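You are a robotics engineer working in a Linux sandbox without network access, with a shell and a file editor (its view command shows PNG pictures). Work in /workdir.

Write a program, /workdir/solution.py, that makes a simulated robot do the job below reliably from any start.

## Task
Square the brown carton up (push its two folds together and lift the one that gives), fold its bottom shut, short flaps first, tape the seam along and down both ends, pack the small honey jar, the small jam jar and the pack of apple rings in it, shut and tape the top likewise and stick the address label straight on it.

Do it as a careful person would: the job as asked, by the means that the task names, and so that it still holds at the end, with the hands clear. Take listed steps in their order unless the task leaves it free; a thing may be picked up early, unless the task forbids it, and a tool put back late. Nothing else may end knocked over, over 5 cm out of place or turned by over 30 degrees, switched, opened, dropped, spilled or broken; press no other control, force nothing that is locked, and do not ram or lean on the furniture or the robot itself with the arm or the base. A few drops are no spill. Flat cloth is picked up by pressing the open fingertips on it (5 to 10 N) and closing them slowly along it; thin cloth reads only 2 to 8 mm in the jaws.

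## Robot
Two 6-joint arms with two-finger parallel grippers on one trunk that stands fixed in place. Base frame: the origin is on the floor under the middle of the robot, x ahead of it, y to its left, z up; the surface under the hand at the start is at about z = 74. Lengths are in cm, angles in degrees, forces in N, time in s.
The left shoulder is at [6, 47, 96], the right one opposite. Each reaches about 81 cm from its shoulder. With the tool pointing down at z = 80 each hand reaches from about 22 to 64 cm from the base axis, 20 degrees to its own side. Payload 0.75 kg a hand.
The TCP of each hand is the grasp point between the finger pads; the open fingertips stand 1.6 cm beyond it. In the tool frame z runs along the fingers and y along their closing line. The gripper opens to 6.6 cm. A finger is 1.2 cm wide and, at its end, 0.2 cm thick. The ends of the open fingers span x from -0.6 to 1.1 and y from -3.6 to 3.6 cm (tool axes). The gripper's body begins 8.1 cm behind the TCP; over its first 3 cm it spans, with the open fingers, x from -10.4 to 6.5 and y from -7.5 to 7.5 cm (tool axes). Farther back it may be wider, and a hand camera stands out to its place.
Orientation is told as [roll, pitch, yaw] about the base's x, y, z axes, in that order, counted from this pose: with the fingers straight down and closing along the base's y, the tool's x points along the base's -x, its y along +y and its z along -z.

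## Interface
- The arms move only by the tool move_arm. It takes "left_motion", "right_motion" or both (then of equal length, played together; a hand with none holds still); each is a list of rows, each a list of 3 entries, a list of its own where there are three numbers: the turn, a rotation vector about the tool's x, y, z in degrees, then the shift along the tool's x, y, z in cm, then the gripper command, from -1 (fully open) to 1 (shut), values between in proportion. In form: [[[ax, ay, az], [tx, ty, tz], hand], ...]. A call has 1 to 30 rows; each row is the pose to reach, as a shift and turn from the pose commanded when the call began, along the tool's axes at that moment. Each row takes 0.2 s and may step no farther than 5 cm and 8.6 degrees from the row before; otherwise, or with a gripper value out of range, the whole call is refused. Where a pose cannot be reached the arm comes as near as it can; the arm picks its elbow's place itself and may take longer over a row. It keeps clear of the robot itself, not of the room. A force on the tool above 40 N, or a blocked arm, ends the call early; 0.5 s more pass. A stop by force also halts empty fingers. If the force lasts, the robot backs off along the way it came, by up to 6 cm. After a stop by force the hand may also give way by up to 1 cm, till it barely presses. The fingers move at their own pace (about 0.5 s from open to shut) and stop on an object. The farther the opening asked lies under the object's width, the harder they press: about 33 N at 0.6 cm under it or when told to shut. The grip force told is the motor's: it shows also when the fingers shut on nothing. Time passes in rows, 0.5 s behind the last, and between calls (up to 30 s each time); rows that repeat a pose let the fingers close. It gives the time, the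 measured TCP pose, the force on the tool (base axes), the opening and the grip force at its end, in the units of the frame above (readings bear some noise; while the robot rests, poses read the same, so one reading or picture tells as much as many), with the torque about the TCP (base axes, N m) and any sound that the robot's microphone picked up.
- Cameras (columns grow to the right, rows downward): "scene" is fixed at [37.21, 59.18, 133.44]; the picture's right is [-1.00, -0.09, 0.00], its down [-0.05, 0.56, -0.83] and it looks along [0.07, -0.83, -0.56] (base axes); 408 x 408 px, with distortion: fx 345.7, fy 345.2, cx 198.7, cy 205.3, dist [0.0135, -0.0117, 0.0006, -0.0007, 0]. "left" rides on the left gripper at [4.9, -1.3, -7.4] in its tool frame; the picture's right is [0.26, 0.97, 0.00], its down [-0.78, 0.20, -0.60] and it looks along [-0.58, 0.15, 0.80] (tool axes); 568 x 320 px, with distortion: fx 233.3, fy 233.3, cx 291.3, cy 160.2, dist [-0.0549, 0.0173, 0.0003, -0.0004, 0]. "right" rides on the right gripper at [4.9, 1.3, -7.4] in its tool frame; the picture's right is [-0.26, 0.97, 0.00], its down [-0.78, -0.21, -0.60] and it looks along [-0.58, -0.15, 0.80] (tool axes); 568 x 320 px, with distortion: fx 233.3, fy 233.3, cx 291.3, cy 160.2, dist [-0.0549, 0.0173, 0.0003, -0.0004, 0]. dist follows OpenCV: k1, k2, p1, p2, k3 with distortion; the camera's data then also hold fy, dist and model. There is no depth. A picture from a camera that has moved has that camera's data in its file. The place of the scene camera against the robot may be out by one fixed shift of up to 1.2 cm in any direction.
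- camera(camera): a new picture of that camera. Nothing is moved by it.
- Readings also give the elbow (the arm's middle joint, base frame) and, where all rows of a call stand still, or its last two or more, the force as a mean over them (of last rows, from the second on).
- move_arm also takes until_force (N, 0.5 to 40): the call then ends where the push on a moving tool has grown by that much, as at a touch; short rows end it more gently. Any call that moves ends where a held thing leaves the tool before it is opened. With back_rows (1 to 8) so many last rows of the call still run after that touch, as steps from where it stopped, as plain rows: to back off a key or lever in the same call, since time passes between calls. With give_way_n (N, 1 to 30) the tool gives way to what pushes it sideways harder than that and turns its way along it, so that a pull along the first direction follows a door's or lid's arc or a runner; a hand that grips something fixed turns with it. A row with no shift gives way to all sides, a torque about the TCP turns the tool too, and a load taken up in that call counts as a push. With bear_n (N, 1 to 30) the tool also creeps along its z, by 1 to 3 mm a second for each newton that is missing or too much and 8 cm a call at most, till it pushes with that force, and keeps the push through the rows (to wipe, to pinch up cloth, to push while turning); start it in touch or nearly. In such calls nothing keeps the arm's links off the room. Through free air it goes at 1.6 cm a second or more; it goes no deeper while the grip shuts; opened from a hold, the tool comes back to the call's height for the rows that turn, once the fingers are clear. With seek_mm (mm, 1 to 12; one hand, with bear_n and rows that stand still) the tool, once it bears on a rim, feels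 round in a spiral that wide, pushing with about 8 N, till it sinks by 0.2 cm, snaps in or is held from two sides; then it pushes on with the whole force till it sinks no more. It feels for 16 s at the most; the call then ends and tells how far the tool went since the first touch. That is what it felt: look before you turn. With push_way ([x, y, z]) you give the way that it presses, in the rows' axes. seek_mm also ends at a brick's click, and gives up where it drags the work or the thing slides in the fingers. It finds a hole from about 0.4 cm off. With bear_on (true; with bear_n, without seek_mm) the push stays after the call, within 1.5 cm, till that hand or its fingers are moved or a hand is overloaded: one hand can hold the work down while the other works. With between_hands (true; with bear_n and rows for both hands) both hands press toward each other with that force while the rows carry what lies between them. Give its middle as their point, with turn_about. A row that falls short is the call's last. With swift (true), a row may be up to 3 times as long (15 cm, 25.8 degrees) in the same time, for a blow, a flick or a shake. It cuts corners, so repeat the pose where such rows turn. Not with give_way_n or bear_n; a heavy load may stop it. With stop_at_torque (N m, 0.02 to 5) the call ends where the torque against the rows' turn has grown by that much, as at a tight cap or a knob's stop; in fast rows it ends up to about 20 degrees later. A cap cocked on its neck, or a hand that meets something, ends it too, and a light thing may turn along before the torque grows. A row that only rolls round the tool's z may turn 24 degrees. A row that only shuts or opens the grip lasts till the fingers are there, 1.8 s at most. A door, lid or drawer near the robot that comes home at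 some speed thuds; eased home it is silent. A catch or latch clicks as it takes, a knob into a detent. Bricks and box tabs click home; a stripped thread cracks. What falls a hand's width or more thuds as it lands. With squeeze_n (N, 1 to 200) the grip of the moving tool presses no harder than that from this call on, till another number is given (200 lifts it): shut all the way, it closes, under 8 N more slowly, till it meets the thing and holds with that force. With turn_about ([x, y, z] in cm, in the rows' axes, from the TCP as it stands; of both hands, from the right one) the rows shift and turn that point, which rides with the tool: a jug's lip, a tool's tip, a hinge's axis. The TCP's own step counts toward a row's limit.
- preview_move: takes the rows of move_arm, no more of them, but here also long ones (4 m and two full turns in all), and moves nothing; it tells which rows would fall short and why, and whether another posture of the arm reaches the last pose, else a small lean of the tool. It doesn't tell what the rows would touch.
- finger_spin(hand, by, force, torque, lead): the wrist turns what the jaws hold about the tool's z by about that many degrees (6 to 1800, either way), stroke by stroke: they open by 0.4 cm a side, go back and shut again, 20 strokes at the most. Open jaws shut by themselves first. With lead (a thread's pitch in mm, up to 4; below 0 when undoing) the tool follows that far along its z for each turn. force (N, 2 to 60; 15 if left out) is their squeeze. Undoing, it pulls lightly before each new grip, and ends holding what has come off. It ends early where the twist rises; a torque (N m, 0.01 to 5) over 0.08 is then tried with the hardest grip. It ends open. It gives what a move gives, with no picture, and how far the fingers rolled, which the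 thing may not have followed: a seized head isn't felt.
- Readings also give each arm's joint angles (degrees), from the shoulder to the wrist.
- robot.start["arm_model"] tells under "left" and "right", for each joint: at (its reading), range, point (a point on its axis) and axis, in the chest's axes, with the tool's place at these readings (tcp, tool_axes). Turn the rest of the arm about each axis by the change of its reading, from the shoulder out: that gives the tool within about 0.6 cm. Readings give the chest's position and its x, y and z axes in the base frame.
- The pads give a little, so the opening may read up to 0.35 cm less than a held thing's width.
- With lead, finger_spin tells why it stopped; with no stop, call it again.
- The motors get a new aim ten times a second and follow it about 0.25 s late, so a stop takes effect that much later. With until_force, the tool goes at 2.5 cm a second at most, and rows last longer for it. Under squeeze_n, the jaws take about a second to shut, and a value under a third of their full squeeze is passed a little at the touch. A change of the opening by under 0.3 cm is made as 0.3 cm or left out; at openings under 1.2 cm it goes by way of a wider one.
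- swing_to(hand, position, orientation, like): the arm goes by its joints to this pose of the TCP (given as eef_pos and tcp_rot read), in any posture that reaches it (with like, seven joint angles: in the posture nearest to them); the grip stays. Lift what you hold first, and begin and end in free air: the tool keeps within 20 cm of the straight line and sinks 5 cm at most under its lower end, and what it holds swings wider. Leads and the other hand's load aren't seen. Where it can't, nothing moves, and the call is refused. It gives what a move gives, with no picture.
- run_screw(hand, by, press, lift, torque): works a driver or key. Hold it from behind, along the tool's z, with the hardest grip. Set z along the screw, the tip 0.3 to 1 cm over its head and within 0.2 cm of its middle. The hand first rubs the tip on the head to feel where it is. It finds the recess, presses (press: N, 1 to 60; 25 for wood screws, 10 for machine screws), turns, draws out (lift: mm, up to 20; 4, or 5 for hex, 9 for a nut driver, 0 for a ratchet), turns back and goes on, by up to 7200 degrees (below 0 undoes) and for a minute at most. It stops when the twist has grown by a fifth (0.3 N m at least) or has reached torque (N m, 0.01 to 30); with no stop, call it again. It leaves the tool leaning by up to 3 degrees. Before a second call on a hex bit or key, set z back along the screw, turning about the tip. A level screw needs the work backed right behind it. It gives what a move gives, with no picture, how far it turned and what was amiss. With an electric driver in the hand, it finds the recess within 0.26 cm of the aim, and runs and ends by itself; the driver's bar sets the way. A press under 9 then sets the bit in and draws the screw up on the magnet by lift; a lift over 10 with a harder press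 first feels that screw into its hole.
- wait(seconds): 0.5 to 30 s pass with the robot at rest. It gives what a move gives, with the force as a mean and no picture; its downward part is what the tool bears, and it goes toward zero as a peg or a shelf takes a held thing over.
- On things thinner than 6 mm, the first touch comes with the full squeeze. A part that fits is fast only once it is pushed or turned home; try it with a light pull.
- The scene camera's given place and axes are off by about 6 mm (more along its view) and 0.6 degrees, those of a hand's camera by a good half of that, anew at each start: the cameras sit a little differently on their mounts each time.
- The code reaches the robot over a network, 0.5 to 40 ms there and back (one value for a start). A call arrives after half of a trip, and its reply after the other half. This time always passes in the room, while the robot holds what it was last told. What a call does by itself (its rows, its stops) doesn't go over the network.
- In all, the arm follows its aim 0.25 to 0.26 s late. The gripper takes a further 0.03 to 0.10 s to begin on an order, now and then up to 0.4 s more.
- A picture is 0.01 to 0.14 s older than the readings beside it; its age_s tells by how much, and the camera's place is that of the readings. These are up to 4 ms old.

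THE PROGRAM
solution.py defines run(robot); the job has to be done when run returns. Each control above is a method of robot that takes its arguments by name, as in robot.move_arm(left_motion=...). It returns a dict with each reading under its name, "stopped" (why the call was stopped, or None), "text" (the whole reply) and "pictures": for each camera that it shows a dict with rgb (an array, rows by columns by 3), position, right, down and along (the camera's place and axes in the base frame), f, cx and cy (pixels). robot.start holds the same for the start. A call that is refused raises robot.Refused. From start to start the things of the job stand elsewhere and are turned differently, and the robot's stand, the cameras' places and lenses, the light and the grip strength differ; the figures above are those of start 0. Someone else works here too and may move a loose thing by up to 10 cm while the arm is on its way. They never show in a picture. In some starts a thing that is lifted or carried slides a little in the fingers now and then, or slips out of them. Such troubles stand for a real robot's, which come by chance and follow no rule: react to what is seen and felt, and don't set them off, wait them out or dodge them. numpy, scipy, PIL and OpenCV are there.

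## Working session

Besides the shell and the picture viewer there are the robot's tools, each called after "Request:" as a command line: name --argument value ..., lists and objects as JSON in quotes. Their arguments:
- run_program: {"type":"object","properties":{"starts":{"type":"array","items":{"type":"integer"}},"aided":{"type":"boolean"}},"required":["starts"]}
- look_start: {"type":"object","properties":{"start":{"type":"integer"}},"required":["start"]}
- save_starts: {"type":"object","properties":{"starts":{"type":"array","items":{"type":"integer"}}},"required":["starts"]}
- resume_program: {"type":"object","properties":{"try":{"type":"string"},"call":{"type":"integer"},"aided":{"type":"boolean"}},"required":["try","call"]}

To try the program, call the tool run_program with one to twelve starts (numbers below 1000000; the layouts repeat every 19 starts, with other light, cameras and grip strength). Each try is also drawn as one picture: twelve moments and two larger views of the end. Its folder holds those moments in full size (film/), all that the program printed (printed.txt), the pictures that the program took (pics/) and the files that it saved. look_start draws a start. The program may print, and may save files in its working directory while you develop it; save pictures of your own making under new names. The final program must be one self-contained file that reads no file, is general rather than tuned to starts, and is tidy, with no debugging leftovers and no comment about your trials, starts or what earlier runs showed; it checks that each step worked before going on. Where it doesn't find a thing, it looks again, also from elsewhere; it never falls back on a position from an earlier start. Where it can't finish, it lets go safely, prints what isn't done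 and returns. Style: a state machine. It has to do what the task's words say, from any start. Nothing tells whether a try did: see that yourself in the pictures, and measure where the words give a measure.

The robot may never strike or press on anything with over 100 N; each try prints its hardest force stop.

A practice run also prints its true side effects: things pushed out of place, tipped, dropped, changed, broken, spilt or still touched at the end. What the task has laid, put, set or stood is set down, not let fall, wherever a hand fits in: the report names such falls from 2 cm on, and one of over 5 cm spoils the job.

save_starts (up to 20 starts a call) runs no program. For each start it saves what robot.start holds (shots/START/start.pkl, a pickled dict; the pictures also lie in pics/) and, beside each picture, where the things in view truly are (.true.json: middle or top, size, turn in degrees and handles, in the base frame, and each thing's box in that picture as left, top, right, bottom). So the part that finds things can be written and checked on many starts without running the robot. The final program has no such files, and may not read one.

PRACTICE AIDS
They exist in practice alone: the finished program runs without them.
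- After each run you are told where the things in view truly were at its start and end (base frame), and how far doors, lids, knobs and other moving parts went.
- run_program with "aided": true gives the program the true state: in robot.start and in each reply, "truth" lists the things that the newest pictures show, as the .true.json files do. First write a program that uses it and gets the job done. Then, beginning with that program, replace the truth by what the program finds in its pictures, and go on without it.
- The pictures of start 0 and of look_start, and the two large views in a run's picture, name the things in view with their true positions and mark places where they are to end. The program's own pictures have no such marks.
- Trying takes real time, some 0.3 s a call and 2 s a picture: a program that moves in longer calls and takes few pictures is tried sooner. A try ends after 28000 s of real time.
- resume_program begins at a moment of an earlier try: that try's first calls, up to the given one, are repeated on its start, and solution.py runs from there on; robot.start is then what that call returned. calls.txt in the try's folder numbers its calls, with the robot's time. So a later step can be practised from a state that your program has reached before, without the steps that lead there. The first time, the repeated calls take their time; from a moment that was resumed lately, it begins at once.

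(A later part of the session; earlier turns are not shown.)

```bash
cd /workdir; cat dev/src/d_things.py dev/src/e_poses.py
```

```text
# ---------------------------------------------------------------- the things

CARD = 0.35
FLAP = 7.15
HINGE = (4.8, 4.42)  # height of the long and of the short flaps' creases over the middle of the walls


def carton_parts():
    parts = []
    for i in range(4):
        half = (10.0, 7.0)[i % 2]
        parts.append(block((-half, half), (-HINGE[i % 2], HINGE[i % 2]), (-CARD, 0), "card", 0.8))
        parts += [block((-half + (0.05, 0.39)[i % 2], half - (0.05, 0.39)[i % 2]), (0, FLAP), (-CARD / 2, CARD / 2), "card", 0.8)] * 2
    return parts


CARTON = carton_parts()


def carton_places(M, corner, upper, lower):
    """Poses of the walls and flaps. M lies in the middle of the tube with y along it, corner is the
    angle between the walls, upper and lower are the angles of the flaps toward +y and -y."""
    c, s = cos(corner), sin(corner)
    places = []
    walls = [((-7 * c, 0, -7 * s), 0), ((10, 0, 0), corner), ((7 * c, 0, 7 * s), 180), ((-10, 0, 0), 180 + corner)]
    for i, (middle, turn) in enumerate(walls):
        wall = M @ pose(middle, ry(-turn))
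        places += [wall, wall @ pose((0, HINGE[i % 2], -CARD / 2), rx(upper[i])),
                   wall @ pose((0, -HINGE[i % 2], -CARD / 2), rz(180) @ rx(lower[i]))]
    return places


def lying_carton(place):
    """The carton on its front wall, from x, y and yaw of its middle when flat, and the angle of its corners."""
    corner = place[3] if len(place) > 3 else 2
    M = planar(*place[:3]) @ pose((7 * cos(corner) - 7, 0, CARD + 7 * sin(corner)))
    return carton_places(M, corner, [0] * 4, [0] * 4)


RIM_ON_FLAPS, RIM_ON_BOTTOM = TABLE + 16.75, TABLE + 9.9
FAR_LONG, FAR_SHORT, NEAR_LONG, NEAR_SHORT = 5, 6, 7, 8  # the upper flaps at +w, +u, -w and -u
LONGS, SHORTS = [FAR_LONG, NEAR_LONG], [FAR_SHORT, NEAR_SHORT]


def on_bottom(place):
    return len(place) > 4 and place[3] < RIM_ON_BOTTOM + 3


def standing_carton(place):
    """The upright carton, from x, y, yaw and height of its rim, its corners' angle and its upper flaps' angles."""
    M = planar(*place[:4]) @ pose((0, 0, -HINGE[0]), rx(90))
    return carton_places(M, place[4], place[5:], [90 * on_bottom(place)] * 4)


def carton_model(place):
    return standing_carton(place) if len(place) > 4 else lying_carton(place)


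def carton_points(places):
    return np.vstack([apply(M, part.points[::3]) for part, M in zip(CARTON, places)])


def carton_solid(places):
    """A block around the whole carton."""
    points = apply(inverse(places[0]), carton_points(places))
    return places[0] @ pose((points.min(0) + points.max(0)) / 2), np.ptp(points, axis=0) / 2, 0


class Thing:
    """A rigid thing on the table. Its place is x, y, yaw and the height of its foot."""

    def __init__(self, name, parts, solids, yaws, zone, quality, foot=TABLE):
        self.name, self.parts, self.shapes, self.yaws, self.zone, self.foot = name, parts, solids, yaws, zone, foot
        self.quality = quality  # that a find must have to be believed

    def model(self, place):
        return [planar(*place) if len(place) > 3 else planar(*place, self.foot)] * len(self.parts)

    def solids(self, place):
        return [(planar(*place) @ pose(middle), vec(*half), radius) for middle, half, radius in self.shapes]


LEFT_ZONE, RIGHT_ZONE, WHOLE_TABLE = ((25, 66), (-10, 32)), ((33, 64), (-60, -28)), ((22, 74), (-62, 42))
JAR_SOLID = [((0, 0, 2.4), (0, 0, 2.4), 2.5), ((0, 0, 3.4), (1.8, 1.8, 3.4), 0)]

GUN = Thing("tape gun",
            [drum(3.4, 0.85, 5.4, (0.5, 5.3), "orange"), drum(3.4, 0.85, 3.7, (0.5, 5.45), "red"),
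             block((-15.35, -2.6), (-2.77, -0.67), (1.4, 4.4), "red")],
            [((3.4, 0.85, 2.9), (2.2, 5.4, 2.9), 0), ((3.4, 0.85, 2.9), (5.4, 2.2, 2.9), 0), ((3.4, 0.85, 2.9), (4.2, 4.2, 2.9), 0),
             ((-9.3, -1.72, 2.2), (6.1, 1.2, 2.2), 0), ((11.2, -3.6, 2.9), (4.2, 2.7, 2.9), 0)],
            range(-50, 51, 10), RIGHT_ZONE, 100)
HONEY = Thing("honey jar", [drum(0, 0, 2.35, (5.5, 6.8), "yellow"), drum(0, 0, 2.45, (0, 5.2), "hidden")],
              JAR_SOLID, [0], LEFT_ZONE, 20, TABLE + 0.8)
JAM = Thing("jam jar", [drum(0, 0, 2.38, (5.5, 6.8), "pale"), drum(0, 0, 2.4, (4.1, 5.2), "red"), drum(0, 0, 2.45, (0, 4.1), "hidden")],
            JAR_SOLID, [0], LEFT_ZONE, 20, TABLE + 0.8)
PACK = Thing("pack of apple rings", [block((-3.95, 3.95), (-2.25, 2.25), (0, 7), "cream", 0.4)]
             + [block(ends, (-2.24, 2.24), (0, 6.99), "green", 0.4) for ends in ((-4, -3.9), (3.9, 4))],
             [((0, 0, 3.5), (4, 2.25, 3.5), 0)], range(-90, 90, 15), LEFT_ZONE, 35, TABLE + 0.8)
BOARD = Thing("board", [block((-5, 5), (-10, 10), (0, 0.8), "blue"), block((-2.5, 2.5), (-9.6, 9.6), (0.8, 7.6), "hidden")],
              [((0, 0, 0.4), (5, 10, 0.4), 0)], range(-90, 90, 10), LEFT_ZONE, 45)
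FEEDER = Thing("label feeder", [block((-3.2, 3.2), (-4.8, 4.8), (7.45, 7.5), "paper", 0.4), block((-6, 6), (-1.6, 9.4), (0, 7.2), "slate")],
               [((0, 3.5, 3.75), (6, 5.9, 3.75), 0), ((0, 0, 7.4), (3.2, 4.8, 0.2), 0)], range(-140, -39, 10), LEFT_ZONE, 25)
LABEL = [block((-4.8, 4.8), (-3.2, 3.2), (0, 0.05), "paper", 0.4)]
GOODS = (HONEY, JAM, PACK)
THINGS = (GUN, FEEDER, BOARD) + GOODS


# ---------------------------------------------------------------- hand poses, in the carton's frame

HALF_OPEN = 4.0


def leaning(lean, toward, camera):
    """Fingers down, then leaned to point toward a direction, with the hand's camera on a given side."""
    return aim(-Z * cos(lean) + toward * sin(lean), camera)


def flank(point, R, back, side=1):
    """The tool pose in which the fingers' narrow edge touches a point some way back from their tips."""
    return pose(point - R @ vec(side * (0.6 + 0.34 * back), 0, TIP - back), R)


def fold_stop(corner, lean=20, slide=0.0):
    """The left hand as a stop for the fold that stays on the table. It leans away from the rising wall."""
    lean = np.interp(corner, [45, 85, 95], [lean, 42, 47])
    return flank(vec(slide - 16.8, 0, 0.15 + 1.2 * sin(lean) + 0.4 * ramp(corner, 45, 55)), leaning(lean, X, -X), 0, -1)


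def fold_lift(corner, slide=0.0):
    """The right hand on the fold that rises. Near upright it presses from above, so that the tube does not slide away."""
    fold = vec(slide + 2.8 + 14 * cos(corner) + CARD * sin(corner), 0, 0.2 + 14.45 * sin(corner))
    R = leaning(np.interp(corner, [8, 30, 85, 95, 112, 130], [26, 20, -22, -35, -35, -25]), -X, X)
    return flank(fold, R, np.interp(corner, [5, 30, 85, 95], [0, 1.6, 1.6, 2.1]), -1)


def flap_pinch(turn):
    """The way in which the right hand takes the uppermost bottom flap of the lying tube."""
    return [tip(vec(0, -6.7, 14.5) - back * rz(turn) @ Y, rz(turn) @ rx(-dip) @ aim(Y, X)) for dip, back in ((25, 7.5), (12, 3.5), (0, 0))]


def flap_edge(hinge, out, angle):
    """The outer corner of a flap's free edge; out is the direction in which its wall faces."""
    return hinge + FLAP * (Z * cos(angle) - out * sin(angle)) + CARD * (out * cos(angle) + Z * sin(angle))


def short_hook(end, angle):
    """The shut right hand hooked over the short flap at an end (1 or -1)."""
    out, lean = X * end, np.interp(angle, [62, 104], [50, 0])
    slope = max(lean + 17, angle)
    point = flap_edge(out * 10 - Z * 0.38, out, angle) + 2.2 * (out * sin(slope) - Z * cos(slope)) + 0.2 * (out * cos(angle) + Z * sin(angle))
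    return tip(point, leaning(lean, out, -Y))


def shorts_hold(height, u=-5.0):
    """The open right hand with a fingertip on each short flap."""
    R = leaning(18, -X, -Y)
    return tip(vec(u, -2.8, height) - 3.4 * R[:, 1] * np.sign(R[2, 1]), R)


def long_ramp(side, angle):
    """A shut hand lying across the long flap of a side (1 or -1) like a ramp that wedges it inward."""
    ahead = unit(vec(side, -side, 0))
    R = leaning(90 - np.interp(angle, [42, 58, 80], [0, 16, 32]), ahead, -Z - ahead)
    return flank(flap_edge(vec(-7.7, 7, 0) if side > 0 else vec(3.5, -7, 0), Y * side, angle), R, 2.2)


def longs_hold(angle):
    """The left hand with a fingertip on each long flap, and its opening."""
    M = tip(vec(-6, 0, 5.1 * cos(angle) + CARD * sin(angle)), aim(X - 1.3 * Z, -Z))
    return M, min(2 * (7 - 5.1 * sin(angle) + CARD * cos(angle)) - 0.4, OPEN)


def side_hold(height, w=5.5):
    """The shut left hand on the top, beside the tape gun's track."""
    return tip(vec(-2, w, height), aim(unit(X - Y) - Z, -Z))


def corner_grip(end, pitch, away=0.0):
    """An open hand astride an upright edge, in the frame of the point that the carton is turned about."""
    inward = end * unit(Y - X)
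    return tip(end * vec(8.02, -5.02, 0) - inward * away, aim(inward * cos(pitch) - Z * sin(pitch), Z))


NOSE = vec(14.2, -5.1, 0)  # the gun's roller, in the frame of the gun's middle
GUN_GRIP = tip(vec(-4.4, -1.72, -0.9), aim(-Z, X))
GUN_POINTS = np.vstack([apply(pose((0, 0, -2.9)), part.points[::3]) for part in GUN.parts])


HANGING = vec(55, 0, 0, 0, 0)


def gun_in_hand(seat):
    """The gun's pose in the tool frame, from the angle by which it has swung down between the fingertips,
    how far it has slid along and across its handle, and its two small turns."""
    hang, along, across, roll, turn = seat
    return about(vec(0, 0, 1.2), -Y, hang) @ inverse(GUN_GRIP) @ twist(vec(along, 0, across, roll, 0, turn))


def gun_at(u, z, tilt):
    """The gun with its roller over the seam; with no tilt it hangs straight down."""
    R = np.column_stack([-Z, X, -Y]) @ rz(tilt)
    return pose(vec(u, 0, z) - R @ NOSE, R)


def grasp(top, yaw, lean, depth):
    """A hand that takes a thing from above, with its fingertips some way below the thing's top."""
    return pose(top, rz(yaw)) @ tip(-depth * Z, ry(lean) @ DOWN)


# For each of the goods: its height, its width in the jaws, the squeeze that it takes, and where it goes in the
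# carton: u, w and yaw, the lean of the hand that holds it, and the tilt that keeps that hand off the flaps.
Good = collections.namedtuple("Good", "height width squeeze u w yaw lean tilt")
PACKING = {HONEY.name: Good(6.8, 4.7, 15, -4.6, 3.8, 0, -4, 11),
           JAM.name: Good(6.8, 4.7, 15, -3.7, -1.9, 8, 12, 10.5),
           PACK.name: Good(7.0, 4.5, 8, 3.9, 1.1, -7, 0, -8)}


def packed_grasp(good):
    """The right hand as it stands a thing on the carton's floor."""
    foot = pose((good.u, good.w, 2.4 * abs(sin(good.tilt)) - 9.05), rz(good.yaw + 90) @ rx(good.tilt))
    return foot @ grasp(good.height * Z, 0, good.lean, 2.2)


# The stages of a stroke with the tape gun: the roller's u and z, the gun's tilt, and the push along u and z.
TO_WALL = [(15, 3, -40, 0, 0), (13, -2.1, -62, 0, 0)]
ON_WALL = [(11.5, -2.1, -62, 0, 0), (11.5, -2.1, -62, -6, 0)]
UP_WALL = [(11.5, -1.5, -68, -5, 4), (11.5, 0.5, -68, -5, 4)]
ONTO_TOP = [(10.3, 2.2, -45, -5, 1), (9.3, 1.7, -25, -4, -4), (7, 1.5, -10, -3, -7), (2, 1.5, -10, -3, -9)]
ALONG_TOP = [(-4, 1.5, 0, -2, -8), (-9.3, 1.5, 25, -1, -7)]
DOWN_WALL = [(-10.8, 1.4, 45, 0, -6), (-11.4, 0.7, 60, 5, -5), (-11.5, 0, 69, 10, -2), (-11.5, -2, 69, 10, -1), (-11.5, -4.3, 64, 10, -1)]
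CUT = [(-10.35 - max(1.15, 2.3 * cos(tilt) - 1.3 * sin(tilt)), -4.6, tilt, 4, -2) for tilt in (55, 45, 35, 25)]
AWAY = [(-15, -5, 20, 0, 0), (-16, 8, 0, 0, 0)]

LABEL_SPOT = pose((0, 3.3, CARD))  # in the label's own frame, x runs from its free end to its far end
LABEL_PINCH = tip(vec(-3.3, 0, 0), aim(X * cos(20) - Z * sin(20), Y))  # one finger over and one under the free end


def label_press(x, height=0.0):
    """The right hand with its fingertips side by side on the label."""
    return tip(vec(x, 0, height + 0.1), leaning(10, -X, X))
```

```bash
cd /workdir; cat dev/src/b_robot.py
```

```text
# ---------------------------------------------------------------- the robot

OPEN = 6.6
TIP = 1.6  # the fingertips' place beyond the TCP
DOWN = np.diag([-1.0, 1, -1])


class Trouble(Exception):
    """A step did not turn out as it should."""


class Stopped(Trouble):
    """A move was cut short."""


def tip(point, R):
    """The tool pose that puts the middle between the fingertips at a point."""
    return pose(point - R[:, 2] * TIP, R)


@functools.lru_cache(None)
def hand_points(gap=OPEN):
    """Points on the outside of the fingers, their rail, the camera, the housing and the wrist."""
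    points = [grid([-2.3, 2.3], np.linspace(-7.5, 7.5, 9), [-8.1, -11]), grid([4.3, 6.6], [-2.6, 0, 2.6], [-7.7, -10.2]),
              grid([-3.5, 3.5], [-3, 3], [-13, -16, -20])]
    points += [grid([x], [-3, 0, 3], [z]) for x, z in ((-7, -12.5), (-8.7, -11.5), (-10.4, -10.5), (-13, -13), (-12, -15.5))]
    for back in (0, 1, 2, 3, 4.5, 6, 7.4):
        points.append(grid(vec(-1, 0, 1) * (0.6 + 0.324 * back), vec(-1, 1) * (gap / 2 + 0.2 + 0.306 * back), [TIP - back]))
    return np.vstack(points)


def clearance(points, solids):
    """The least distance from the points to the solids, each a pose, half sizes and a radius around them."""
    places, halves, radii = (np.array(column) for column in zip(*solids))
    x, y, z = (abs(places[:, :3, i] @ points.T - (places[:, :3, i] * places[:, :3, 3]).sum(1)[:, None]) - halves[:, i, None] for i in range(3))
    inside = np.minimum(np.maximum(np.maximum(x, y), z), 0)
    return ((np.sqrt(sum(np.maximum(beyond, 0) ** 2 for beyond in (x, y, z))) + inside).min(1) - radii).min()


class Arm:
    """One arm: its kinematics, what its readings are off by and what it was last told."""

    UPPER, FORE, HAND, BEND = 30.585, 30.0, 19.972, 11.225
    FLANGE = ry(-90) @ DOWN
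    LOW, HIGH = vec(-175, -104, 2, -175, -105, -175), vec(175, 70, 172, 175, 126, 175)
    SAG = vec(0, -1.03, -0.33, 0, 0, 0)  # by how much a command has to lead a joint: against weight,
    PLAY = vec(0.17, 1.0, 0.45, 0.28, 0.3, 0.22)  # against friction,
    STIFFNESS = vec(2.9, 4.3, 3.6, 1.15, 1.8, 0.38)  # and against a load (N m per degree)

    def __init__(self, hand, reply):
        self.hand = hand
        self.shoulder = vec(6, 47 if hand == "left" else -47, 96)
        self.base = pose(self.shoulder)
        self.signs = vec(-1, 1, 1, -1, 1, -1) if hand == "left" else np.ones(6)
        self.offset = np.zeros(6)
        self.trend = np.zeros(6)
        self.jaws = OPEN
        self.read(reply)
        self.rest()

    def read(self, reply):
        turn = Rotation.from_euler("xyz", reply[f"{self.hand}_tcp_rot"], degrees=True).as_matrix()
        self.told = pose(reply[f"{self.hand}_eef_pos"], turn @ DOWN)
        self.reading = self.refined(self.told, np.delete(reply[f"{self.hand}_joint angles"], 2) * self.signs)
        self.gap = reply[f"{self.hand}_finger_gap"]

    def refined(self, told, reading):
        q = self.solve(self.base @ shifted(told, -self.shoulder), reading)
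        return reading if abs(q - reading).max() > 3 else q

    def as_told(self, reading):
        """The tool pose that the robot itself reckons from these joint readings."""
        return self.chain(reading, pose(self.shoulder))[0]

    def rest(self):
        """Note that the arm is commanded to where it is."""
        self.command, self.goal, self.load = self.told, self.tool, np.zeros(6)

    def settle(self):
        """Stay right here from now on, without leading the joints against their friction."""
        self.goal, self.trend = self.tool, np.zeros(6)

    @property
    def q(self):
        return self.reading + self.offset

    @property
    def tool(self):
        return self.forward(self.q)

    def chain(self, q, base=None):
        """The tool's pose, a point on each joint's axis, and these axes."""
        base = self.base if base is None else base
        waist = base[:3, :3] @ rz(q[0])
        elbow = base[:3, 3] + waist @ ry(q[1] + self.BEND) @ Z * self.UPPER
        fore = waist @ ry(q[1] + q[2] - 90)
        wrist = elbow + fore[:, 0] * self.FORE
        rolled = fore @ rx(q[3])
        bent = rolled @ ry(q[4])
        R = bent @ rx(q[5]) @ self.FLANGE
        return (pose(wrist + R[:, 2] * self.HAND, R), np.array([base[:3, 3]] * 2 + [elbow] + [wrist] * 3),
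                np.array([waist[:, 2], waist[:, 1], waist[:, 1], fore[:, 0], rolled[:, 1], bent[:, 0]]))

    def forward(self, q):
        return self.chain(q)[0]

    def solve(self, M, near=None):
        """Joint angles for a tool pose; with near, those of the nearer wrist posture. Out of reach, the elbow overshoots."""
        M = inverse(self.base) @ M
        d = M[:3, 3] - M[:3, 2] * self.HAND
        length = np.linalg.norm(d)
        span = min(max(length, 5), self.UPPER + self.FORE - 0.02)
        dip = np.degrees(np.arccos(d[2] / length))
        a, b = np.degrees(np.arccos([(m * m + span * span - n * n) / (2 * m * span)
                                     for m, n in ((self.UPPER, self.FORE), (self.FORE, self.UPPER))]))
        W = (rz(heading(d)) @ ry(dip + b - 90)).T @ M[:3, :3] @ self.FLANGE.T
        wrist = np.degrees([np.arctan2(W[1, 0], -W[2, 0]), np.arccos(min(max(W[0, 0], -1), 1)), np.arctan2(W[0, 1], W[0, 2])])
        q = vec(heading(d), dip - a - self.BEND, a + b + self.BEND - 4 * abs(length - span), *wrist)
        if near is None:
            return q
        return min((near + wrap(option - near) for option in (q, self.flipped(q))), key=lambda o: abs(o - near).sum())

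    @staticmethod
    def flipped(q):
        return wrap(q * vec(1, 1, 1, 1, -1, 1) + vec(0, 0, 0, 180, 0, 180))

    def margin(self, q):
        """Degrees left to the nearest joint limit or to the stretched elbow."""
        return min((q - self.offset - self.LOW).min(), (self.HIGH - q + self.offset).min(), q[2] - 22)

    def slack(self, M):
        """Degrees by which a pose lies within reach and away from the straight wrist."""
        q = self.solve(M)
        return min(self.margin(q * (1, 1, 1, 0, 1, 0)), q[4] - 6)

    def reach(self, M, near):
        """Joint angles within the limits for a tool pose; where need be, the tool leans about its fingertips."""
        q = self.solve(M, near)
        if self.margin(q) >= 1:
            return q

        def miss(q):
            N = self.forward(q)
            return np.r_[apply(N, Z * TIP) - apply(M, Z * TIP), to_rotvec(N[:3, :3].T @ M[:3, :3]) / 25]

        low, high = np.maximum(self.LOW + self.offset, vec(-999, -999, 22, -999, -999, -999)) + 1, self.HIGH + self.offset - 1
        best = least_squares(miss, np.clip(q, low + 0.01, high - 0.01), bounds=(low, high), xtol=1e-4)
        if np.linalg.norm(best.fun) > 1.3:
            raise Trouble(f"the {self.hand} hand does not reach {M[:3, 3].round()}")
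        return best.x

    def posture(self, way):
        """The joint angles at the start of a way from which all of it is best followed."""
        first = self.solve(way[0])
        poses = [blend(A, B, s) for A, B in zip(way, way[1:]) for s in np.linspace(0, 1, int(distance(A, B)[1] / 25) + 3)[1:]]
        options = []
        for start in (first, self.flipped(first)):
            joints = list(itertools.accumulate(poses, lambda q, M: self.solve(M, q), initial=start))
            least = min(self.margin(np.r_[0, 0, 90, q[3:]]) for q in joints)
            options.append((100 * min(least, 5) + 10 * min(least, 30) - abs(start - self.q).sum(), start))
        return self.reach(way[0], max(options, key=lambda option: option[0])[1])

    def between(self, A, B, near=None):
        """Evenly spaced joint angles from pose A to pose B, in those wrist postures that lie closest together."""
        a, b = self.solve(A, near), self.solve(B)
        pairs = itertools.product([a, self.flipped(a)] if near is None else [a], [b, self.flipped(b)])
        a, b = min(pairs, key=lambda pair: abs(pair[1] - pair[0]).sum() - 50 * sum(min(self.margin(q), 0) for q in pair))
        a, b = self.reach(A, a), self.reach(B, b)
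        return np.linspace(a, b, int(abs(b - a).max() / 10) + 3)

    def glide_way(self, A, B):
        return [self.forward(q) for q in self.between(A, B)]

    def body(self, q, gap=OPEN):
        """Points on the hand and along the forearm."""
        M, joints, _ = self.chain(q)
        fore = np.linspace(joints[3], joints[2], 6)
        return np.vstack([apply(M, hand_points(gap)), fore - 3.5 * Z, fore + 3 * Y, fore - 3 * Y])

    def commands(self, targets):
        """The poses to command so that the tool gets to each target's pose and exerts its load there."""
        q, trend, out = self.q, self.trend, []
        for M, load, _ in targets:
            new = self.reach(M, q)
            moving = abs(new - q) > 0.06
            trend, q = np.where(moving, np.sign(new - q), trend), np.where(moving, new, q)
            _, joints, axes = self.chain(new)
            torque = np.cross(axes, M[:3, 3] - joints) @ load[:3] / 100 + axes @ load[3:]
            lead = new - self.offset + self.SAG + self.PLAY * trend + torque / self.STIFFNESS
            out.append((self.as_told(np.clip(lead, self.LOW + 0.1, self.HIGH - 0.1)), trend))
        return out

    def stations(self, poses, loads, jaws):
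        """A way as a list of (pose, load, opening) that begins with the present one; None keeps a value."""
        poses = np.reshape(self.goal if poses is None else poses, (-1, 4, 4))
        loads = np.atleast_2d(self.load if loads is None else np.asarray(loads, float))
        loads = np.pad(loads, ((0, 0), (0, 6 - loads.shape[1])))
        openings = np.atleast_1d(self.jaws if jaws is None else jaws)
        first = (self.goal, self.load, self.jaws if len(openings) > 1 else openings[0])
        return [first] + [tuple(v[min(i, len(v) - 1)] for v in (poses, loads, openings)) for i in range(len(poses))]


class Rig:
    """Moves both arms by true tool poses and by the forces that the tools are to exert."""

    def __init__(self, robot):
        self.robot = robot
        self.arms = {hand: Arm(hand, robot.start) for hand in HANDS}
        self.heard = []

    def call(self, control, **arguments):
        try:
            reply = getattr(self.robot, control)(**arguments)
        except self.robot.Refused as refusal:
            raise Trouble(f"{control} was refused: {refusal}") from refusal
        for arm in self.arms.values():
            arm.read(reply)
        for line in reply["text"].splitlines():
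            if line.startswith("heard:"):
                self.heard += [sound.strip() for sound in line[6:].split(",")]
        return reply

    def wait(self, seconds):
        self.call("wait", seconds=seconds)

    def swing(self, hand, q, splits=3):
        """Go to a posture by the joints; a swing that is refused is made in halves."""
        arm = self.arms[hand]
        M = arm.as_told(q - arm.offset)
        turn = Rotation.from_matrix(M[:3, :3] @ DOWN).as_euler("xyz", degrees=True)
        try:
            reply = self.call("swing_to", hand=hand, position=M[:3, 3].tolist(), orientation=turn.tolist(),
                              like=np.insert((q - arm.offset) * arm.signs, 2, 0).tolist())
        except Trouble:
            if not splits:
                raise
            self.swing(hand, (arm.q + q) / 2, splits - 1)
            return self.swing(hand, q, splits - 1)
        arm.command, arm.goal, arm.load = M, arm.forward(q), np.zeros(6)
        if reply["stopped"]:
            arm.rest()
            raise Stopped(reply["stopped"])

    def go(self, hand, poses=None, force=None, jaws=None, **options):
        self.move({hand: (poses, force, jaws)}, **options)

    def glide(self, hand, M, **options):
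        """Carry something to a pose so that the joints turn evenly. Rows cannot pass the straight wrist, a swing can."""
        arm = self.arms[hand]
        joints = arm.between(arm.goal, M, arm.q)
        straight = [i for i, q in enumerate(joints[:-1]) if abs(q[4]) < 14]
        if straight:
            self.go(hand, [arm.forward(q) for q in joints[:max(straight[0], 1)]], turn=8, **options)
            joints = joints[straight[-1] + 1:]
            self.swing(hand, joints[0])
        self.go(hand, [arm.forward(q) for q in joints], turn=8, **options)

    def move(self, ways, step=2.5, turn=6.0, hold=0, insist=False, **options):
        """Play a way (poses, loads, openings) for one hand or for each, in rows of at most step and turn.

        With insist it goes on after a few stops, as the joints' friction alone can cause them.
        """
        stations = {hand: self.arms[hand].stations(*way) for hand, way in ways.items()}
        count = max(map(len, stations.values()))
        stations = {hand: way + way[-1:] * (count - len(way)) for hand, way in stations.items()}
        targets = {hand: [] for hand in ways}
        for i in range(1, count):
            pairs = {hand: way[i - 1:i + 1] for hand, way in stations.items()}
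            rows = max(np.max(vec(*distance(a[0], b[0]), np.linalg.norm(b[1] - a[1]), 1) / (step, turn, 2, 1)) for a, b in pairs.values())
            for hand, (a, b) in pairs.items():
                targets[hand] += [(blend(a[0], b[0], s), a[1] + (b[1] - a[1]) * s, a[2] + (b[2] - a[2]) * s)
                                  for s in np.linspace(0, 1, int(rows + 0.999) + 1)[1:]]
        targets = {hand: way + way[-1:] * hold for hand, way in targets.items()}
        for _ in range(4):
            done = self.play(targets, insist, options)
            if done is None:
                return
            targets = {hand: way[done:] for hand, way in targets.items()}
        raise Stopped("the move is cut short again and again")

    def play(self, targets, insist, options):
        """Send the targets as rows. Returns None, or the target to go on from after a harmless stop."""
        commands = {hand: self.arms[hand].commands(way) for hand, way in targets.items()}
        last, rows = {hand: self.arms[hand].command for hand in targets}, []
        for i in range(len(next(iter(targets.values())))):
            parts = max(np.max(vec(*distance(last[hand], commands[hand][i][0])) / (4.9, 8.4)) for hand in targets)
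            for s in np.linspace(0, 1, int(parts) + 2)[1:]:
                rows.append((i, {hand: blend(last[hand], commands[hand][i][0], s) for hand in targets}))
            last = rows[-1][1]
        for first in range(0, len(rows), 30):
            batch, motions = rows[first:first + 30], {}
            for hand in targets:
                steps = [(inverse(self.arms[hand].command) @ poses[hand], targets[hand][i][2]) for i, poses in batch]
                motions[f"{hand}_motion"] = [[to_rotvec(D[:3, :3]).tolist(), D[:3, 3].tolist(), float(1 - 2 * np.clip(jaws / OPEN, 0, 1))]
                                             for D, jaws in steps]
            reply = self.call("move_arm", **motions, **options)
            cut = reply["stopped"] or next((line for line in reply["text"].splitlines() if "hand out of reach" in line), None)
            row = re.search(r"stopped in row (\d+)", cut or "")
            i, poses = batch[min(int(row[1]), len(batch)) - 1 if row else -1]
            for hand in targets:
                arm = self.arms[hand]
                (arm.goal, arm.load, arm.jaws), arm.command, arm.trend = targets[hand][i], poses[hand], commands[hand][i][1]
                if cut:
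                    arm.rest()
            empty = cut and all(targets[hand][i][2] > 0.5 for hand in targets if f"({hand} hand)" in cut)
            if cut and (empty if "left the tool" in cut else insist):
                return i
            if cut:
                raise Stopped(cut)
        return None

    def free(self, hand, joints, solids, gap=OPEN):
        """The least clearance from the solids while the joints go straight from each posture to the next."""
        arm = self.arms[hand]
        between = [q for a, b in zip(joints, joints[1:]) for q in np.linspace(a, b, int(abs((b - a) * (3, 3, 2, 1, 1, 0.7)).max() / 9) + 2)]
        return min(clearance(arm.body(q, gap), solids) for q in between)

    def travel(self, hand, way, solids):
        """Swing through free air to the first pose of a way, in the posture that suits all of it."""
        arm = self.arms[hand]
        goal = arm.posture(way)
        inward = [vec(0, 0, 0), vec(0, 0, 8), vec(-3, 0, 16), vec(-6, arm.shoulder[1] / 5, 22), vec(-10, arm.shoulder[1] / 2.5, 25)]
        ends = [[q for q in (arm.solve(shifted(arm.forward(end), d), end) for d in inward) if arm.margin(q) > 0] or [end] for end in (arm.q, goal)]
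        needed = min(3.0, *(clearance(arm.body(q), solids) - 0.3 for q in (arm.q, goal)))
        best = None
        for i, j in sorted(itertools.product(*(range(len(e)) for e in ends)), key=lambda pair: (max(pair), sum(pair))):
            joints = [arm.q, ends[0][i], ends[1][j], goal]
            room = self.free(hand, joints, solids)
            if best is None or room > best[0]:
                best = room, joints
            if room >= needed:
                break
        for a, b in zip(best[1], best[1][1:]):
            if abs(b - a).max() > 0.01:
                for q in np.linspace(a, b, int(abs((b - a) * (1.5, 1.5, 1.5, 1, 1, 0.4)).max() / 75) + 2)[1:]:
                    self.swing(hand, q)
```

```bash
cd /workdir; cat dev/src/c_vision.py; cat dev/src/a_geometry.py
```

```text
# ---------------------------------------------------------------- vision

def ramp(value, zero, one):
    return np.clip((value - zero) / (one - zero), 0, 1)


def camera_pose(data):
    left, _, right = np.linalg.svd(np.column_stack([data["right"], data["down"], data["along"]]))
    return pose(data["position"], left @ right)


class Picture:
    """An undistorted picture, with a map for each of the colours that the things have."""

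    def __init__(self, eye, data, white=None):
        self.eye = eye
        self.K = np.array([[data["f"], 0, data["cx"]], [0, data.get("fy", data["f"]), data["cy"]], [0, 0, 1]])
        rgb = np.asarray(data["rgb"], np.float32)
        self.size = rgb.shape[1::-1]
        lens = np.asarray(data.get("dist", np.zeros(5)), float)
        u, v = cv2.initUndistortRectifyMap(self.K, lens, None, self.K, self.size, cv2.CV_32FC1)
        self.rgb = cv2.GaussianBlur(cv2.remap(rgb, u, v, cv2.INTER_LINEAR, borderMode=cv2.BORDER_REPLICATE), (0, 0), 0.7)
        self.told = self.pose = camera_pose(data)
        self.reading = None
        self.white = self.table_colour(white)
        self.maps = self.colour_maps()

    def table_colour(self, known):
        """The pale table gives the white balance; without enough of it in view only the exposure is renewed."""
        pixels, seen = self.project(grid(np.arange(30, 62), np.arange(-50, 40), [TABLE]))
        found = self.sample(self.rgb, pixels[seen][None])[0] if seen.any() else np.zeros((0, 3))
        if known is None:
            found = found[found.max(1) < 252]
            return np.median(found[found.min(1) >= 0.85 * np.percentile(found.min(1), 85)], axis=0)
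        tint = known / known.mean()
        found = found / tint
        pale = found.mean(1)[(np.ptp(found, axis=1) < 0.12 * found.mean(1)) & (found.mean(1) > 70)]
        return tint * (np.percentile(pale, 65) if len(pale) > 40 else np.percentile(self.rgb, 95))

    def colour_maps(self):
        light = np.log(self.rgb / self.white + 0.02)
        red, yellow = light[..., 0] - light[..., 1], light[..., 1] - light[..., 2]
        level = np.exp(light).max(2)
        vivid = np.hypot(red, yellow)
        hue = np.degrees(np.arctan2(yellow, red))
        lit = ramp(level, 0.10, 0.18)
        dark = np.maximum(1 - lit, ramp(level, 0.50, 0.40) * ramp(vivid, 0.24, 0.16))
        warm = lit * ramp(hue, 20, 32) * ramp(hue, 82, 72)
        maps = {
            "dark": dark,
            "slate": ramp(level, 0.68, 0.55) * np.maximum(dark, ramp(yellow, 0.08, 0.0) * ramp(vivid, 0.4, 0.3)),
            "card": warm * ramp(vivid, 0.17, 0.32),
            "orange": warm * ramp(vivid, 0.40, 0.60),
            "red": lit * ramp(red, 0.30, 0.50) * ramp(hue, 30, 18),
            "yellow": lit * ramp(yellow, 0.45, 0.70) * ramp(hue, 62, 70) * ramp(hue, 100, 92),
            "green": lit * ramp(red, -0.08, -0.20) * ramp(yellow, 0.10, 0.30),
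            "blue": lit * ramp(red, -0.10, -0.25) * ramp(yellow, -0.10, -0.22),
            "cream": ramp(level, 0.45, 0.6) * ramp(yellow, 0.08, 0.15) * ramp(yellow, 0.5, 0.4) * ramp(red, 0.10, 0.05),
            "pale": ramp(level, 0.40, 0.55) * ramp(vivid, 0.28, 0.16),
        }
        maps["paper"] = maps["pale"]
        return {name: (values * 255).astype(np.uint8) for name, values in maps.items()}

    def share(self, colour, pixels):
        """How much the picture has of a colour at some pixels, from 0 to 1."""
        return self.sample(self.maps[colour], pixels) / 255

    def project(self, points, camera=None):
        """Pixels of the points, and which of them lie in the picture."""
        local = apply(inverse(self.pose if camera is None else camera), points)
        pixels = local[..., :2] / np.maximum(local[..., 2:], 0.1) * self.K[[0, 1], [0, 1]] + self.K[:2, 2]
        return pixels, (local[..., 2] > 1) & (pixels > 3).all(-1) & (pixels < vec(*self.size) - 4).all(-1)

    def rays(self, pixels):
        flat = (pixels - self.K[:2, 2]) / self.K[[0, 1], [0, 1]]
        return np.column_stack([flat, np.ones(len(flat))]) @ self.pose[:3, :3].T

    @staticmethod
    def sample(image, pixels):
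        pixels = np.clip(pixels, -9, 9999).astype(np.float32)
        return cv2.remap(image, pixels[..., 0], pixels[..., 1], cv2.INTER_LINEAR, borderMode=cv2.BORDER_REPLICATE)


class Prism:
    """A convex part of a thing: an outline drawn out along z, with sample points on its edges."""

    def __init__(self, outline, low, high, colour, spacing=0.6):
        self.colour = colour
        outline = np.asarray(outline, float)
        lower, upper = [np.column_stack([outline, np.full(len(outline), z)]) for z in (low, high)]
        sides = np.cross(np.roll(lower, -1, 0) - lower, Z)
        self.normals = np.vstack([sides / np.linalg.norm(sides, axis=1)[:, None], Z, -Z])
        self.offsets = np.r_[(self.normals[:-2] * lower).sum(1), high, -low]
        points, tangents = [], []
        for a, b in zip(np.vstack([lower, upper, lower]), np.vstack([np.roll(lower, -1, 0), np.roll(upper, -1, 0), upper])):
            count = round(np.linalg.norm(b - a) / spacing + 0.1 * (len(outline) > 4))
            if count > 1 or len(outline) > 4:
                count = max(count, 1)
                points += [a + (b - a) * (i + 0.5) / count for i in range(count)]
                tangents += [unit(b - a)] * count
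        self.points, self.tangents = np.array(points), np.array(tangents)

    def depth(self, place, origin, rays):
        """How far along each ray the part begins; infinite where the ray misses it."""
        normals = self.normals @ place[:3, :3].T
        room = self.offsets + normals @ (place[:3, 3] - origin)
        slope = rays @ normals.T
        with np.errstate(divide="ignore", invalid="ignore"):
            reach = room / slope
        enter = np.where(slope < 0, reach, 0).max(1)
        leave = np.where(slope > 0, reach, np.inf).min(1)
        return np.where(enter < leave, enter, np.inf)


def block(xs, ys, zs, colour, spacing=0.6):
    return Prism([(xs[0], ys[0]), (xs[1], ys[0]), (xs[1], ys[1]), (xs[0], ys[1])], *zs, colour, spacing)


def drum(x, y, radius, zs, colour):
    return Prism([(x + radius * cos(a), y + radius * sin(a)) for a in range(0, 360, 12)], *zs, colour)


def outline_points(picture, parts, places):
    """The edge samples at which this picture should show one colour of the thing ending.

    Returns for each its part, its place on that part, its pixel, the outward normal and the pixels per cm there.
    """
    owner = np.concatenate([np.full(len(part.points), i) for i, part in enumerate(parts)])
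    local = np.vstack([part.points for part in parts])
    world = np.vstack([apply(M, part.points) for part, M in zip(parts, places)])
    along = np.vstack([part.tangents @ M[:3, :3].T for part, M in zip(parts, places)])
    pixels, seen = picture.project(world)
    way = picture.project(world + 0.05 * along)[0] - pixels
    length = np.linalg.norm(way, axis=1)
    own = apply(inverse(picture.pose), world)[:, 2]
    seen &= length > 0.2 * 0.05 * picture.K[0, 0] / np.maximum(own, 1)
    owner, local, pixels, own = owner[seen], local[seen], pixels[seen], own[seen]
    normal = (way[seen] / length[seen, None]) @ vec([0, 1], [-1, 0])
    colours = np.array([part.colour for part in parts] + [""])

    def front(offset):
        rays = picture.rays(pixels + offset)
        depths = np.array([part.depth(M, picture.pose[:3, 3], rays) for part, M in zip(parts, places)])
        return np.where(np.isfinite(depths.min(0)), depths.argmin(0), -1), depths.min(0)

    (a, depth_a), (b, depth_b) = front(-0.3 * normal), front(0.3 * normal)
    flip = (b == owner) & (a != owner)
    normal[flip] *= -1
    inner, outer = np.where(flip, b, a), np.where(flip, a, b)
    keep = (inner == owner) & (colours[outer] != colours[inner]) & (np.minimum(depth_a, depth_b) > own - 1.2)
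    keep &= (colours[owner] != "hidden") & (colours[outer] != "hidden")
    return owner[keep], local[keep], pixels[keep], normal[keep], picture.K[0, 0] / own[keep]


def match_edges(picture, colour, pixels, normals, reach):
    """Along each normal: where the colour ends, how clearly it does, and whether that spot is open to view."""
    steps = np.arange(-reach - 4, reach + 4.1, 0.5)
    lines = pixels[:, None] + normals[:, None] * steps[:, None]
    rgb = np.log(picture.sample(picture.rgb, lines) + 20)
    change = np.zeros(lines.shape[:2])
    change[:, 1:-1] = np.linalg.norm(rgb[:, 2:] - rgb[:, :-2], axis=2)
    dark = picture.share("dark", lines)
    outside = (lines < 1).any(2) | (lines > vec(*picture.size) - 2).any(2)

    def side(values, way):
        return np.mean([np.roll(values, -way * k, 1) for k in (3, 4, 5, 6)], axis=0)

    own = picture.share(colour, lines)
    score = (side(own, -1) - side(own, 1)) * (0.7 + 0.3 * np.minimum(change / 0.08, 1))
    if colour in ("pale", "paper", "cream"):
        light = np.maximum(picture.share("pale", lines), own)
        score = np.maximum(score, side(light, -1) * np.minimum(change / 0.08, 0.8))
    blocked = outside * 1.0 if colour in ("paper", "slate") else np.maximum(dark, outside)
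    free = 1 - np.maximum(side(blocked, 1), side(blocked, -1))
    score = score * free * (abs(steps) <= reach)
    best = (score * (1 - 0.3 * (steps / reach) ** 2)).argmax(1)
    rows = np.arange(len(best))[:, None]
    near = np.clip(best[:, None] + np.arange(-3, 4), 0, len(steps) - 1)
    weight = np.maximum(change[rows, near] - 0.6 * change[rows, near].max(1, keepdims=True), 1e-9)
    offset = (weight * steps[near]).sum(1) / weight.sum(1)
    return offset, np.minimum(score[rows[:, 0], best], 1), free[:, len(steps) // 2] > 0.7


def find_edges(picture, parts, places, reach):
    owner, local, pixels, normals, scale = outline_points(picture, parts, places)
    offset, clarity, open_view = np.zeros(len(owner)), np.zeros(len(owner)), np.zeros(len(owner), bool)
    for colour in {parts[i].colour for i in owner}:
        chosen = np.array([parts[i].colour == colour for i in owner])
        offset[chosen], clarity[chosen], open_view[chosen] = match_edges(picture, colour, pixels[chosen], normals[chosen], reach)
    return dict(owner=owner, local=local, normals=normals, target=pixels + normals * offset[:, None],
                offset=offset, clarity=clarity, open_view=open_view, found=(clarity > 0.3) & (abs(offset) < np.maximum(2, 0.2 * scale)))


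def fit(parts, model, start, spread, pictures, cameras=None, reaches=(14, 9, 6, 4, 3, 3)):
    """Bring a model's outline onto the pictures.

    model(x) gives the parts' poses and cameras(x) those of the pictures; start and spread are the prior
    for x. Returns x, its uncertainty and, for each picture, how many of the outline's samples were found
    and how many were open to view.
    """
    x, prior = np.array(start, float), np.diag(1 / np.square(spread))
    cameras = cameras or (lambda x: [picture.pose for picture in pictures])

    def misses(x, edges):
        places, out = np.array(model(x)), []
        for picture, camera, e in zip(pictures, cameras(x), edges):
            M = places[e["owner"]]
            world = np.einsum("nij,nj->ni", M[:, :3, :3], e["local"]) + M[:, :3, 3]
            out.append(((picture.project(world, camera)[0] - e["target"]) * e["normals"]).sum(1))
        return np.concatenate(out)

    def look(reach):
        for picture, camera in zip(pictures, cameras(x)):
            picture.pose = camera
        return [find_edges(picture, parts, model(x), reach) for picture in pictures]

    for reach in reaches:
        edges = look(reach)
        trust = ramp(np.concatenate([e["clarity"] for e in edges]), 0.25, 0.6)
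        miss = misses(x, edges)
        slopes = np.column_stack([(misses(x + 0.01 * d, edges) - miss) / 0.01 for d in np.eye(len(x))])
        step = np.zeros(len(x))
        for scale in np.maximum(vec(1, 0.6, 0.35, 0.25) * reach, 0.8):
            weight = trust / (1 + ((miss + slopes @ step) / scale) ** 2) ** 2 / max(2.0, reach / 2) ** 2
            information = slopes.T @ (slopes * weight[:, None]) + prior
            step = -np.linalg.solve(information, slopes.T @ (weight * miss) + prior @ (x - start))
        x += step
    support = [(e["found"].sum(), e["open_view"].sum()) for e in look(reaches[-1])]
    return x, np.sqrt(np.diag(np.linalg.inv(information))), np.array(support)


def likeness(picture, parts, places, shifts):
    """How well the picture's colours suit a thing, from -1 to 1, for each of some small shifts of it."""
    corners = np.vstack([apply(M, part.points) for part, M in zip(parts, places)])
    pixels, seen = picture.project(corners)
    own = apply(inverse(picture.pose), corners)[:, 2]
    if seen.mean() < 0.2 or own.min() < 3:
        return np.zeros(len(shifts))
    low, high = pixels.min(0), pixels.max(0)
    columns, rows = np.linspace(low - (high - low) * 0.12, high + (high - low) * 0.12, 22).T
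    rays = picture.rays(grid(columns, rows, [0])[:, :2])
    depths = np.array([part.depth(M, picture.pose[:3, 3], rays) for part, M in zip(parts, places)])
    hit = np.isfinite(depths.min(0))
    colours = np.where(hit, np.array([part.colour for part in parts])[depths.argmin(0)], "")
    points = picture.pose[:3, 3] + rays * np.where(hit, depths.min(0), own.mean())[:, None]
    pixels, seen = picture.project(points + shifts[:, None])
    dark, scores, weights = picture.share("dark", pixels), [], []
    for colour in set(colours) - {"", "hidden"}:
        inside = colours == colour
        ring = (cv2.dilate(inside.reshape(22, 22).astype(np.uint8), np.ones((5, 5))).ravel() > 0) & ~hit
        value = picture.share(colour, pixels) * seen
        against = np.maximum(1 - value - dark, 0) * seen
        scores.append((value - 0.3 * against)[:, inside].mean(1) - (value[:, ring].mean(1) if ring.any() else 0))
        weights.append(np.sqrt(inside.sum()))
    return np.average(scores, axis=0, weights=weights) if scores else np.zeros(len(shifts))


def search(parts, model, zone, yaws, pictures, count=3):
    """The few unlike places (x, y, yaw) in a zone of the table at which the pictures best show a thing."""
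    shifts = grid(np.arange(-4.5, 5, 1.5), np.arange(-4.5, 5, 1.5), [0])
    tiles = grid(*(np.arange(low + 5, high + 4, 10.5) for low, high in zone), yaws)
    scores = [sum(likeness(picture, parts, model(tile), shifts) for picture in pictures) for tile in tiles]
    scores, places, found = np.ravel(scores), (tiles[:, None] + shifts).reshape(-1, 3), []
    while len(found) < count and scores.max() > -99:
        found.append(places[scores.argmax()])
        scores[(np.linalg.norm(places[:, :2] - found[-1][:2], axis=1) < 4) & (abs(wrap(places[:, 2] - found[-1][2])) < 25)] = -99
    return found


class Eyes:
    """Takes pictures, and knows what the joints' readings and the cameras' told places are off by."""

    JOINTS, BASE, MOUNT = (0.8, 0.7, 0.7, 3, 1.8, 3), (0.8, 0.8, 0.3, 0.4, 0.4, 0.01), (0.3, 0.3, 0.8, 0.4, 0.4, 0.4)
    SPREAD = vec(JOINTS, BASE, MOUNT, JOINTS, BASE, MOUNT, (1.2, 1.2, 1.8, 0.9, 0.9, 0.9))

    def __init__(self, rig):
        self.rig, self.arms = rig, rig.arms
        self.errors = np.zeros(self.SPREAD.shape)
        self.white = {}
        self.chance = np.random.default_rng(0)
        self.mount = {hand: inverse(rig.arms[hand].told) @ camera_pose(rig.robot.start["pictures"][hand]) for hand in HANDS}

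    def take(self, eye):
        if eye in self.arms:
            self.rig.wait(0.5)
        picture = Picture(eye, self.rig.robot.camera(camera=eye)["pictures"][eye], self.white.get(eye))
        self.white.setdefault(eye, picture.white)
        if eye in self.arms:
            picture.reading = self.arms[eye].refined(picture.told @ inverse(self.mount[eye]), self.arms[eye].reading)
            picture.mount = inverse(self.arms[eye].as_told(picture.reading)) @ picture.told
        picture.pose = self.camera(picture, self.errors)
        return picture

    def camera(self, picture, errors):
        if picture.eye == "scene":
            return picture.told @ twist(errors[6])
        arm = self.arms[picture.eye]
        joints, base, mount = errors[3 * HANDS.index(picture.eye):][:3]
        return arm.chain(picture.reading + joints, pose(arm.shoulder) @ twist(base))[0] @ picture.mount @ twist(mount)

    def calibrate(self, parts, model, place, pictures):
        """Find the errors from pictures of one thing. Returns its place and the pictures' support."""
        x, _, support = fit(parts, lambda x: model(x[:3]), np.r_[place, 0 * self.SPREAD.ravel()], np.r_[3, 3, 5, self.SPREAD.ravel()],
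                            pictures, lambda x: [self.camera(picture, x[3:].reshape(-1, 6)) for picture in pictures],
                            (30, 24, 18, 12, 8, 5, 4, 3, 3))
        self.errors = x[3:].reshape(-1, 6)
        for i, arm in enumerate(self.arms.values()):
            arm.offset, arm.base = self.errors[3 * i], pose(arm.shoulder) @ twist(self.errors[3 * i + 1])
            arm.goal = arm.tool
        return x[:3], support

    def viewpoint(self, hand, target, offset, roll):
        """The tool pose whose camera sees the target above the fingertips, from the target plus the offset."""
        camera = pose(target + offset, aim(-offset, rz(roll) @ X) @ rx(-18))
        return camera @ inverse(self.mount[hand])




"""Square up a carton, tape its bottom, pack it, tape its top and label it.

Lengths are in cm, angles in degrees and forces in N; poses are 4x4 matrices in the base frame.
The carton's frame has u along the seam, w across it and z up.
"""
import collections
import contextlib
import functools
import itertools
import re

import cv2
import numpy as np
from scipy.optimize import least_squares
from scipy.spatial.transform import Rotation

X, Y, Z = np.eye(3)
TABLE = 74.0
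TABLE_EDGE = 27.0  # the table begins at this x or nearer
HANDS = ("left", "right")


# ---------------------------------------------------------------- geometry

def vec(*values):
    return np.array(values, float)


def unit(v):
    return np.asarray(v, float) / np.linalg.norm(v)


def sin(a):
    return np.sin(np.radians(a))


def cos(a):
    return np.cos(np.radians(a))


def wrap(a, period=360):
    return (a + period / 2) % period - period / 2


def heading(v):
    return np.degrees(np.arctan2(v[1], v[0]))


def rx(a):
    c, s = cos(a), sin(a)
    return np.array([[1, 0, 0], [0, c, -s], [0, s, c]])


def ry(a):
    c, s = cos(a), sin(a)
    return np.array([[c, 0, s], [0, 1, 0], [-s, 0, c]])


def rz(a):
    c, s = cos(a), sin(a)
    return np.array([[c, -s, 0], [s, c, 0], [0, 0, 1]])


def from_rotvec(v):
    return cv2.Rodrigues(np.radians(np.asarray(v, float)))[0]


def to_rotvec(R):
    return Rotation.from_matrix(R).as_rotvec(degrees=True)


def pose(p=(0, 0, 0), R=None):
    M = np.eye(4)
    M[:3, 3] = p
    if R is not None:
        M[:3, :3] = R
    return M


def planar(x, y, yaw, z=TABLE):
    return pose((x, y, z), rz(yaw))


def twist(v):
    """The pose for three shifts and a rotation vector."""
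    return pose(v[:3], from_rotvec(v[3:]))


def inverse(M):
    return pose(-M[:3, :3].T @ M[:3, 3], M[:3, :3].T)


def apply(M, points):
    return np.asarray(points, float) @ M[:3, :3].T + M[:3, 3]


def shifted(M, d):
    return pose(M[:3, 3] + d, M[:3, :3])


def backed(M, d):
    """The tool pose M drawn back along its fingers."""
    return shifted(M, -d * M[:3, 2])


def about(point, axis, angle):
    R = from_rotvec(unit(axis) * angle)
    return pose(point - R @ point, R)


def blend(A, B, s):
    turn = to_rotvec(A[:3, :3].T @ B[:3, :3])
    return pose(A[:3, 3] + (B[:3, 3] - A[:3, 3]) * s, A[:3, :3] @ from_rotvec(turn * s))


def distance(A, B):
    """Length and angle between two poses."""
    trace = np.trace(A[:3, :3].T @ B[:3, :3])
    return np.linalg.norm(A[:3, 3] - B[:3, 3]), np.degrees(np.arccos(np.clip((trace - 1) / 2, -1, 1)))


def aim(z, x):
    """The orientation whose z lies along z and whose x lies nearest to x."""
    z = unit(z)
    x = unit(x - z * np.dot(x, z))
    return np.column_stack([x, np.cross(z, x), z])


def grid(xs, ys, zs):
    return np.array(np.meshgrid(xs, ys, zs), float).reshape(3, -1).T


def best_of(candidates, cost, rooms, enough):
    """The candidate that leaves most room, counted up to enough, for the least cost; and that room.

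    rooms(candidate) yields the room that is left in each respect.
    """
    best, best_room, best_value = None, -99.0, -np.inf
    for candidate in sorted(candidates, key=cost):
        room, price = enough, cost(candidate)
        if room - price <= best_value:
            break
        for value in rooms(candidate):
            room = min(room, value)
            if room - price <= best_value:
                break
        else:
            best, best_room, best_value = candidate, room, room - price
    return best, best_room
```

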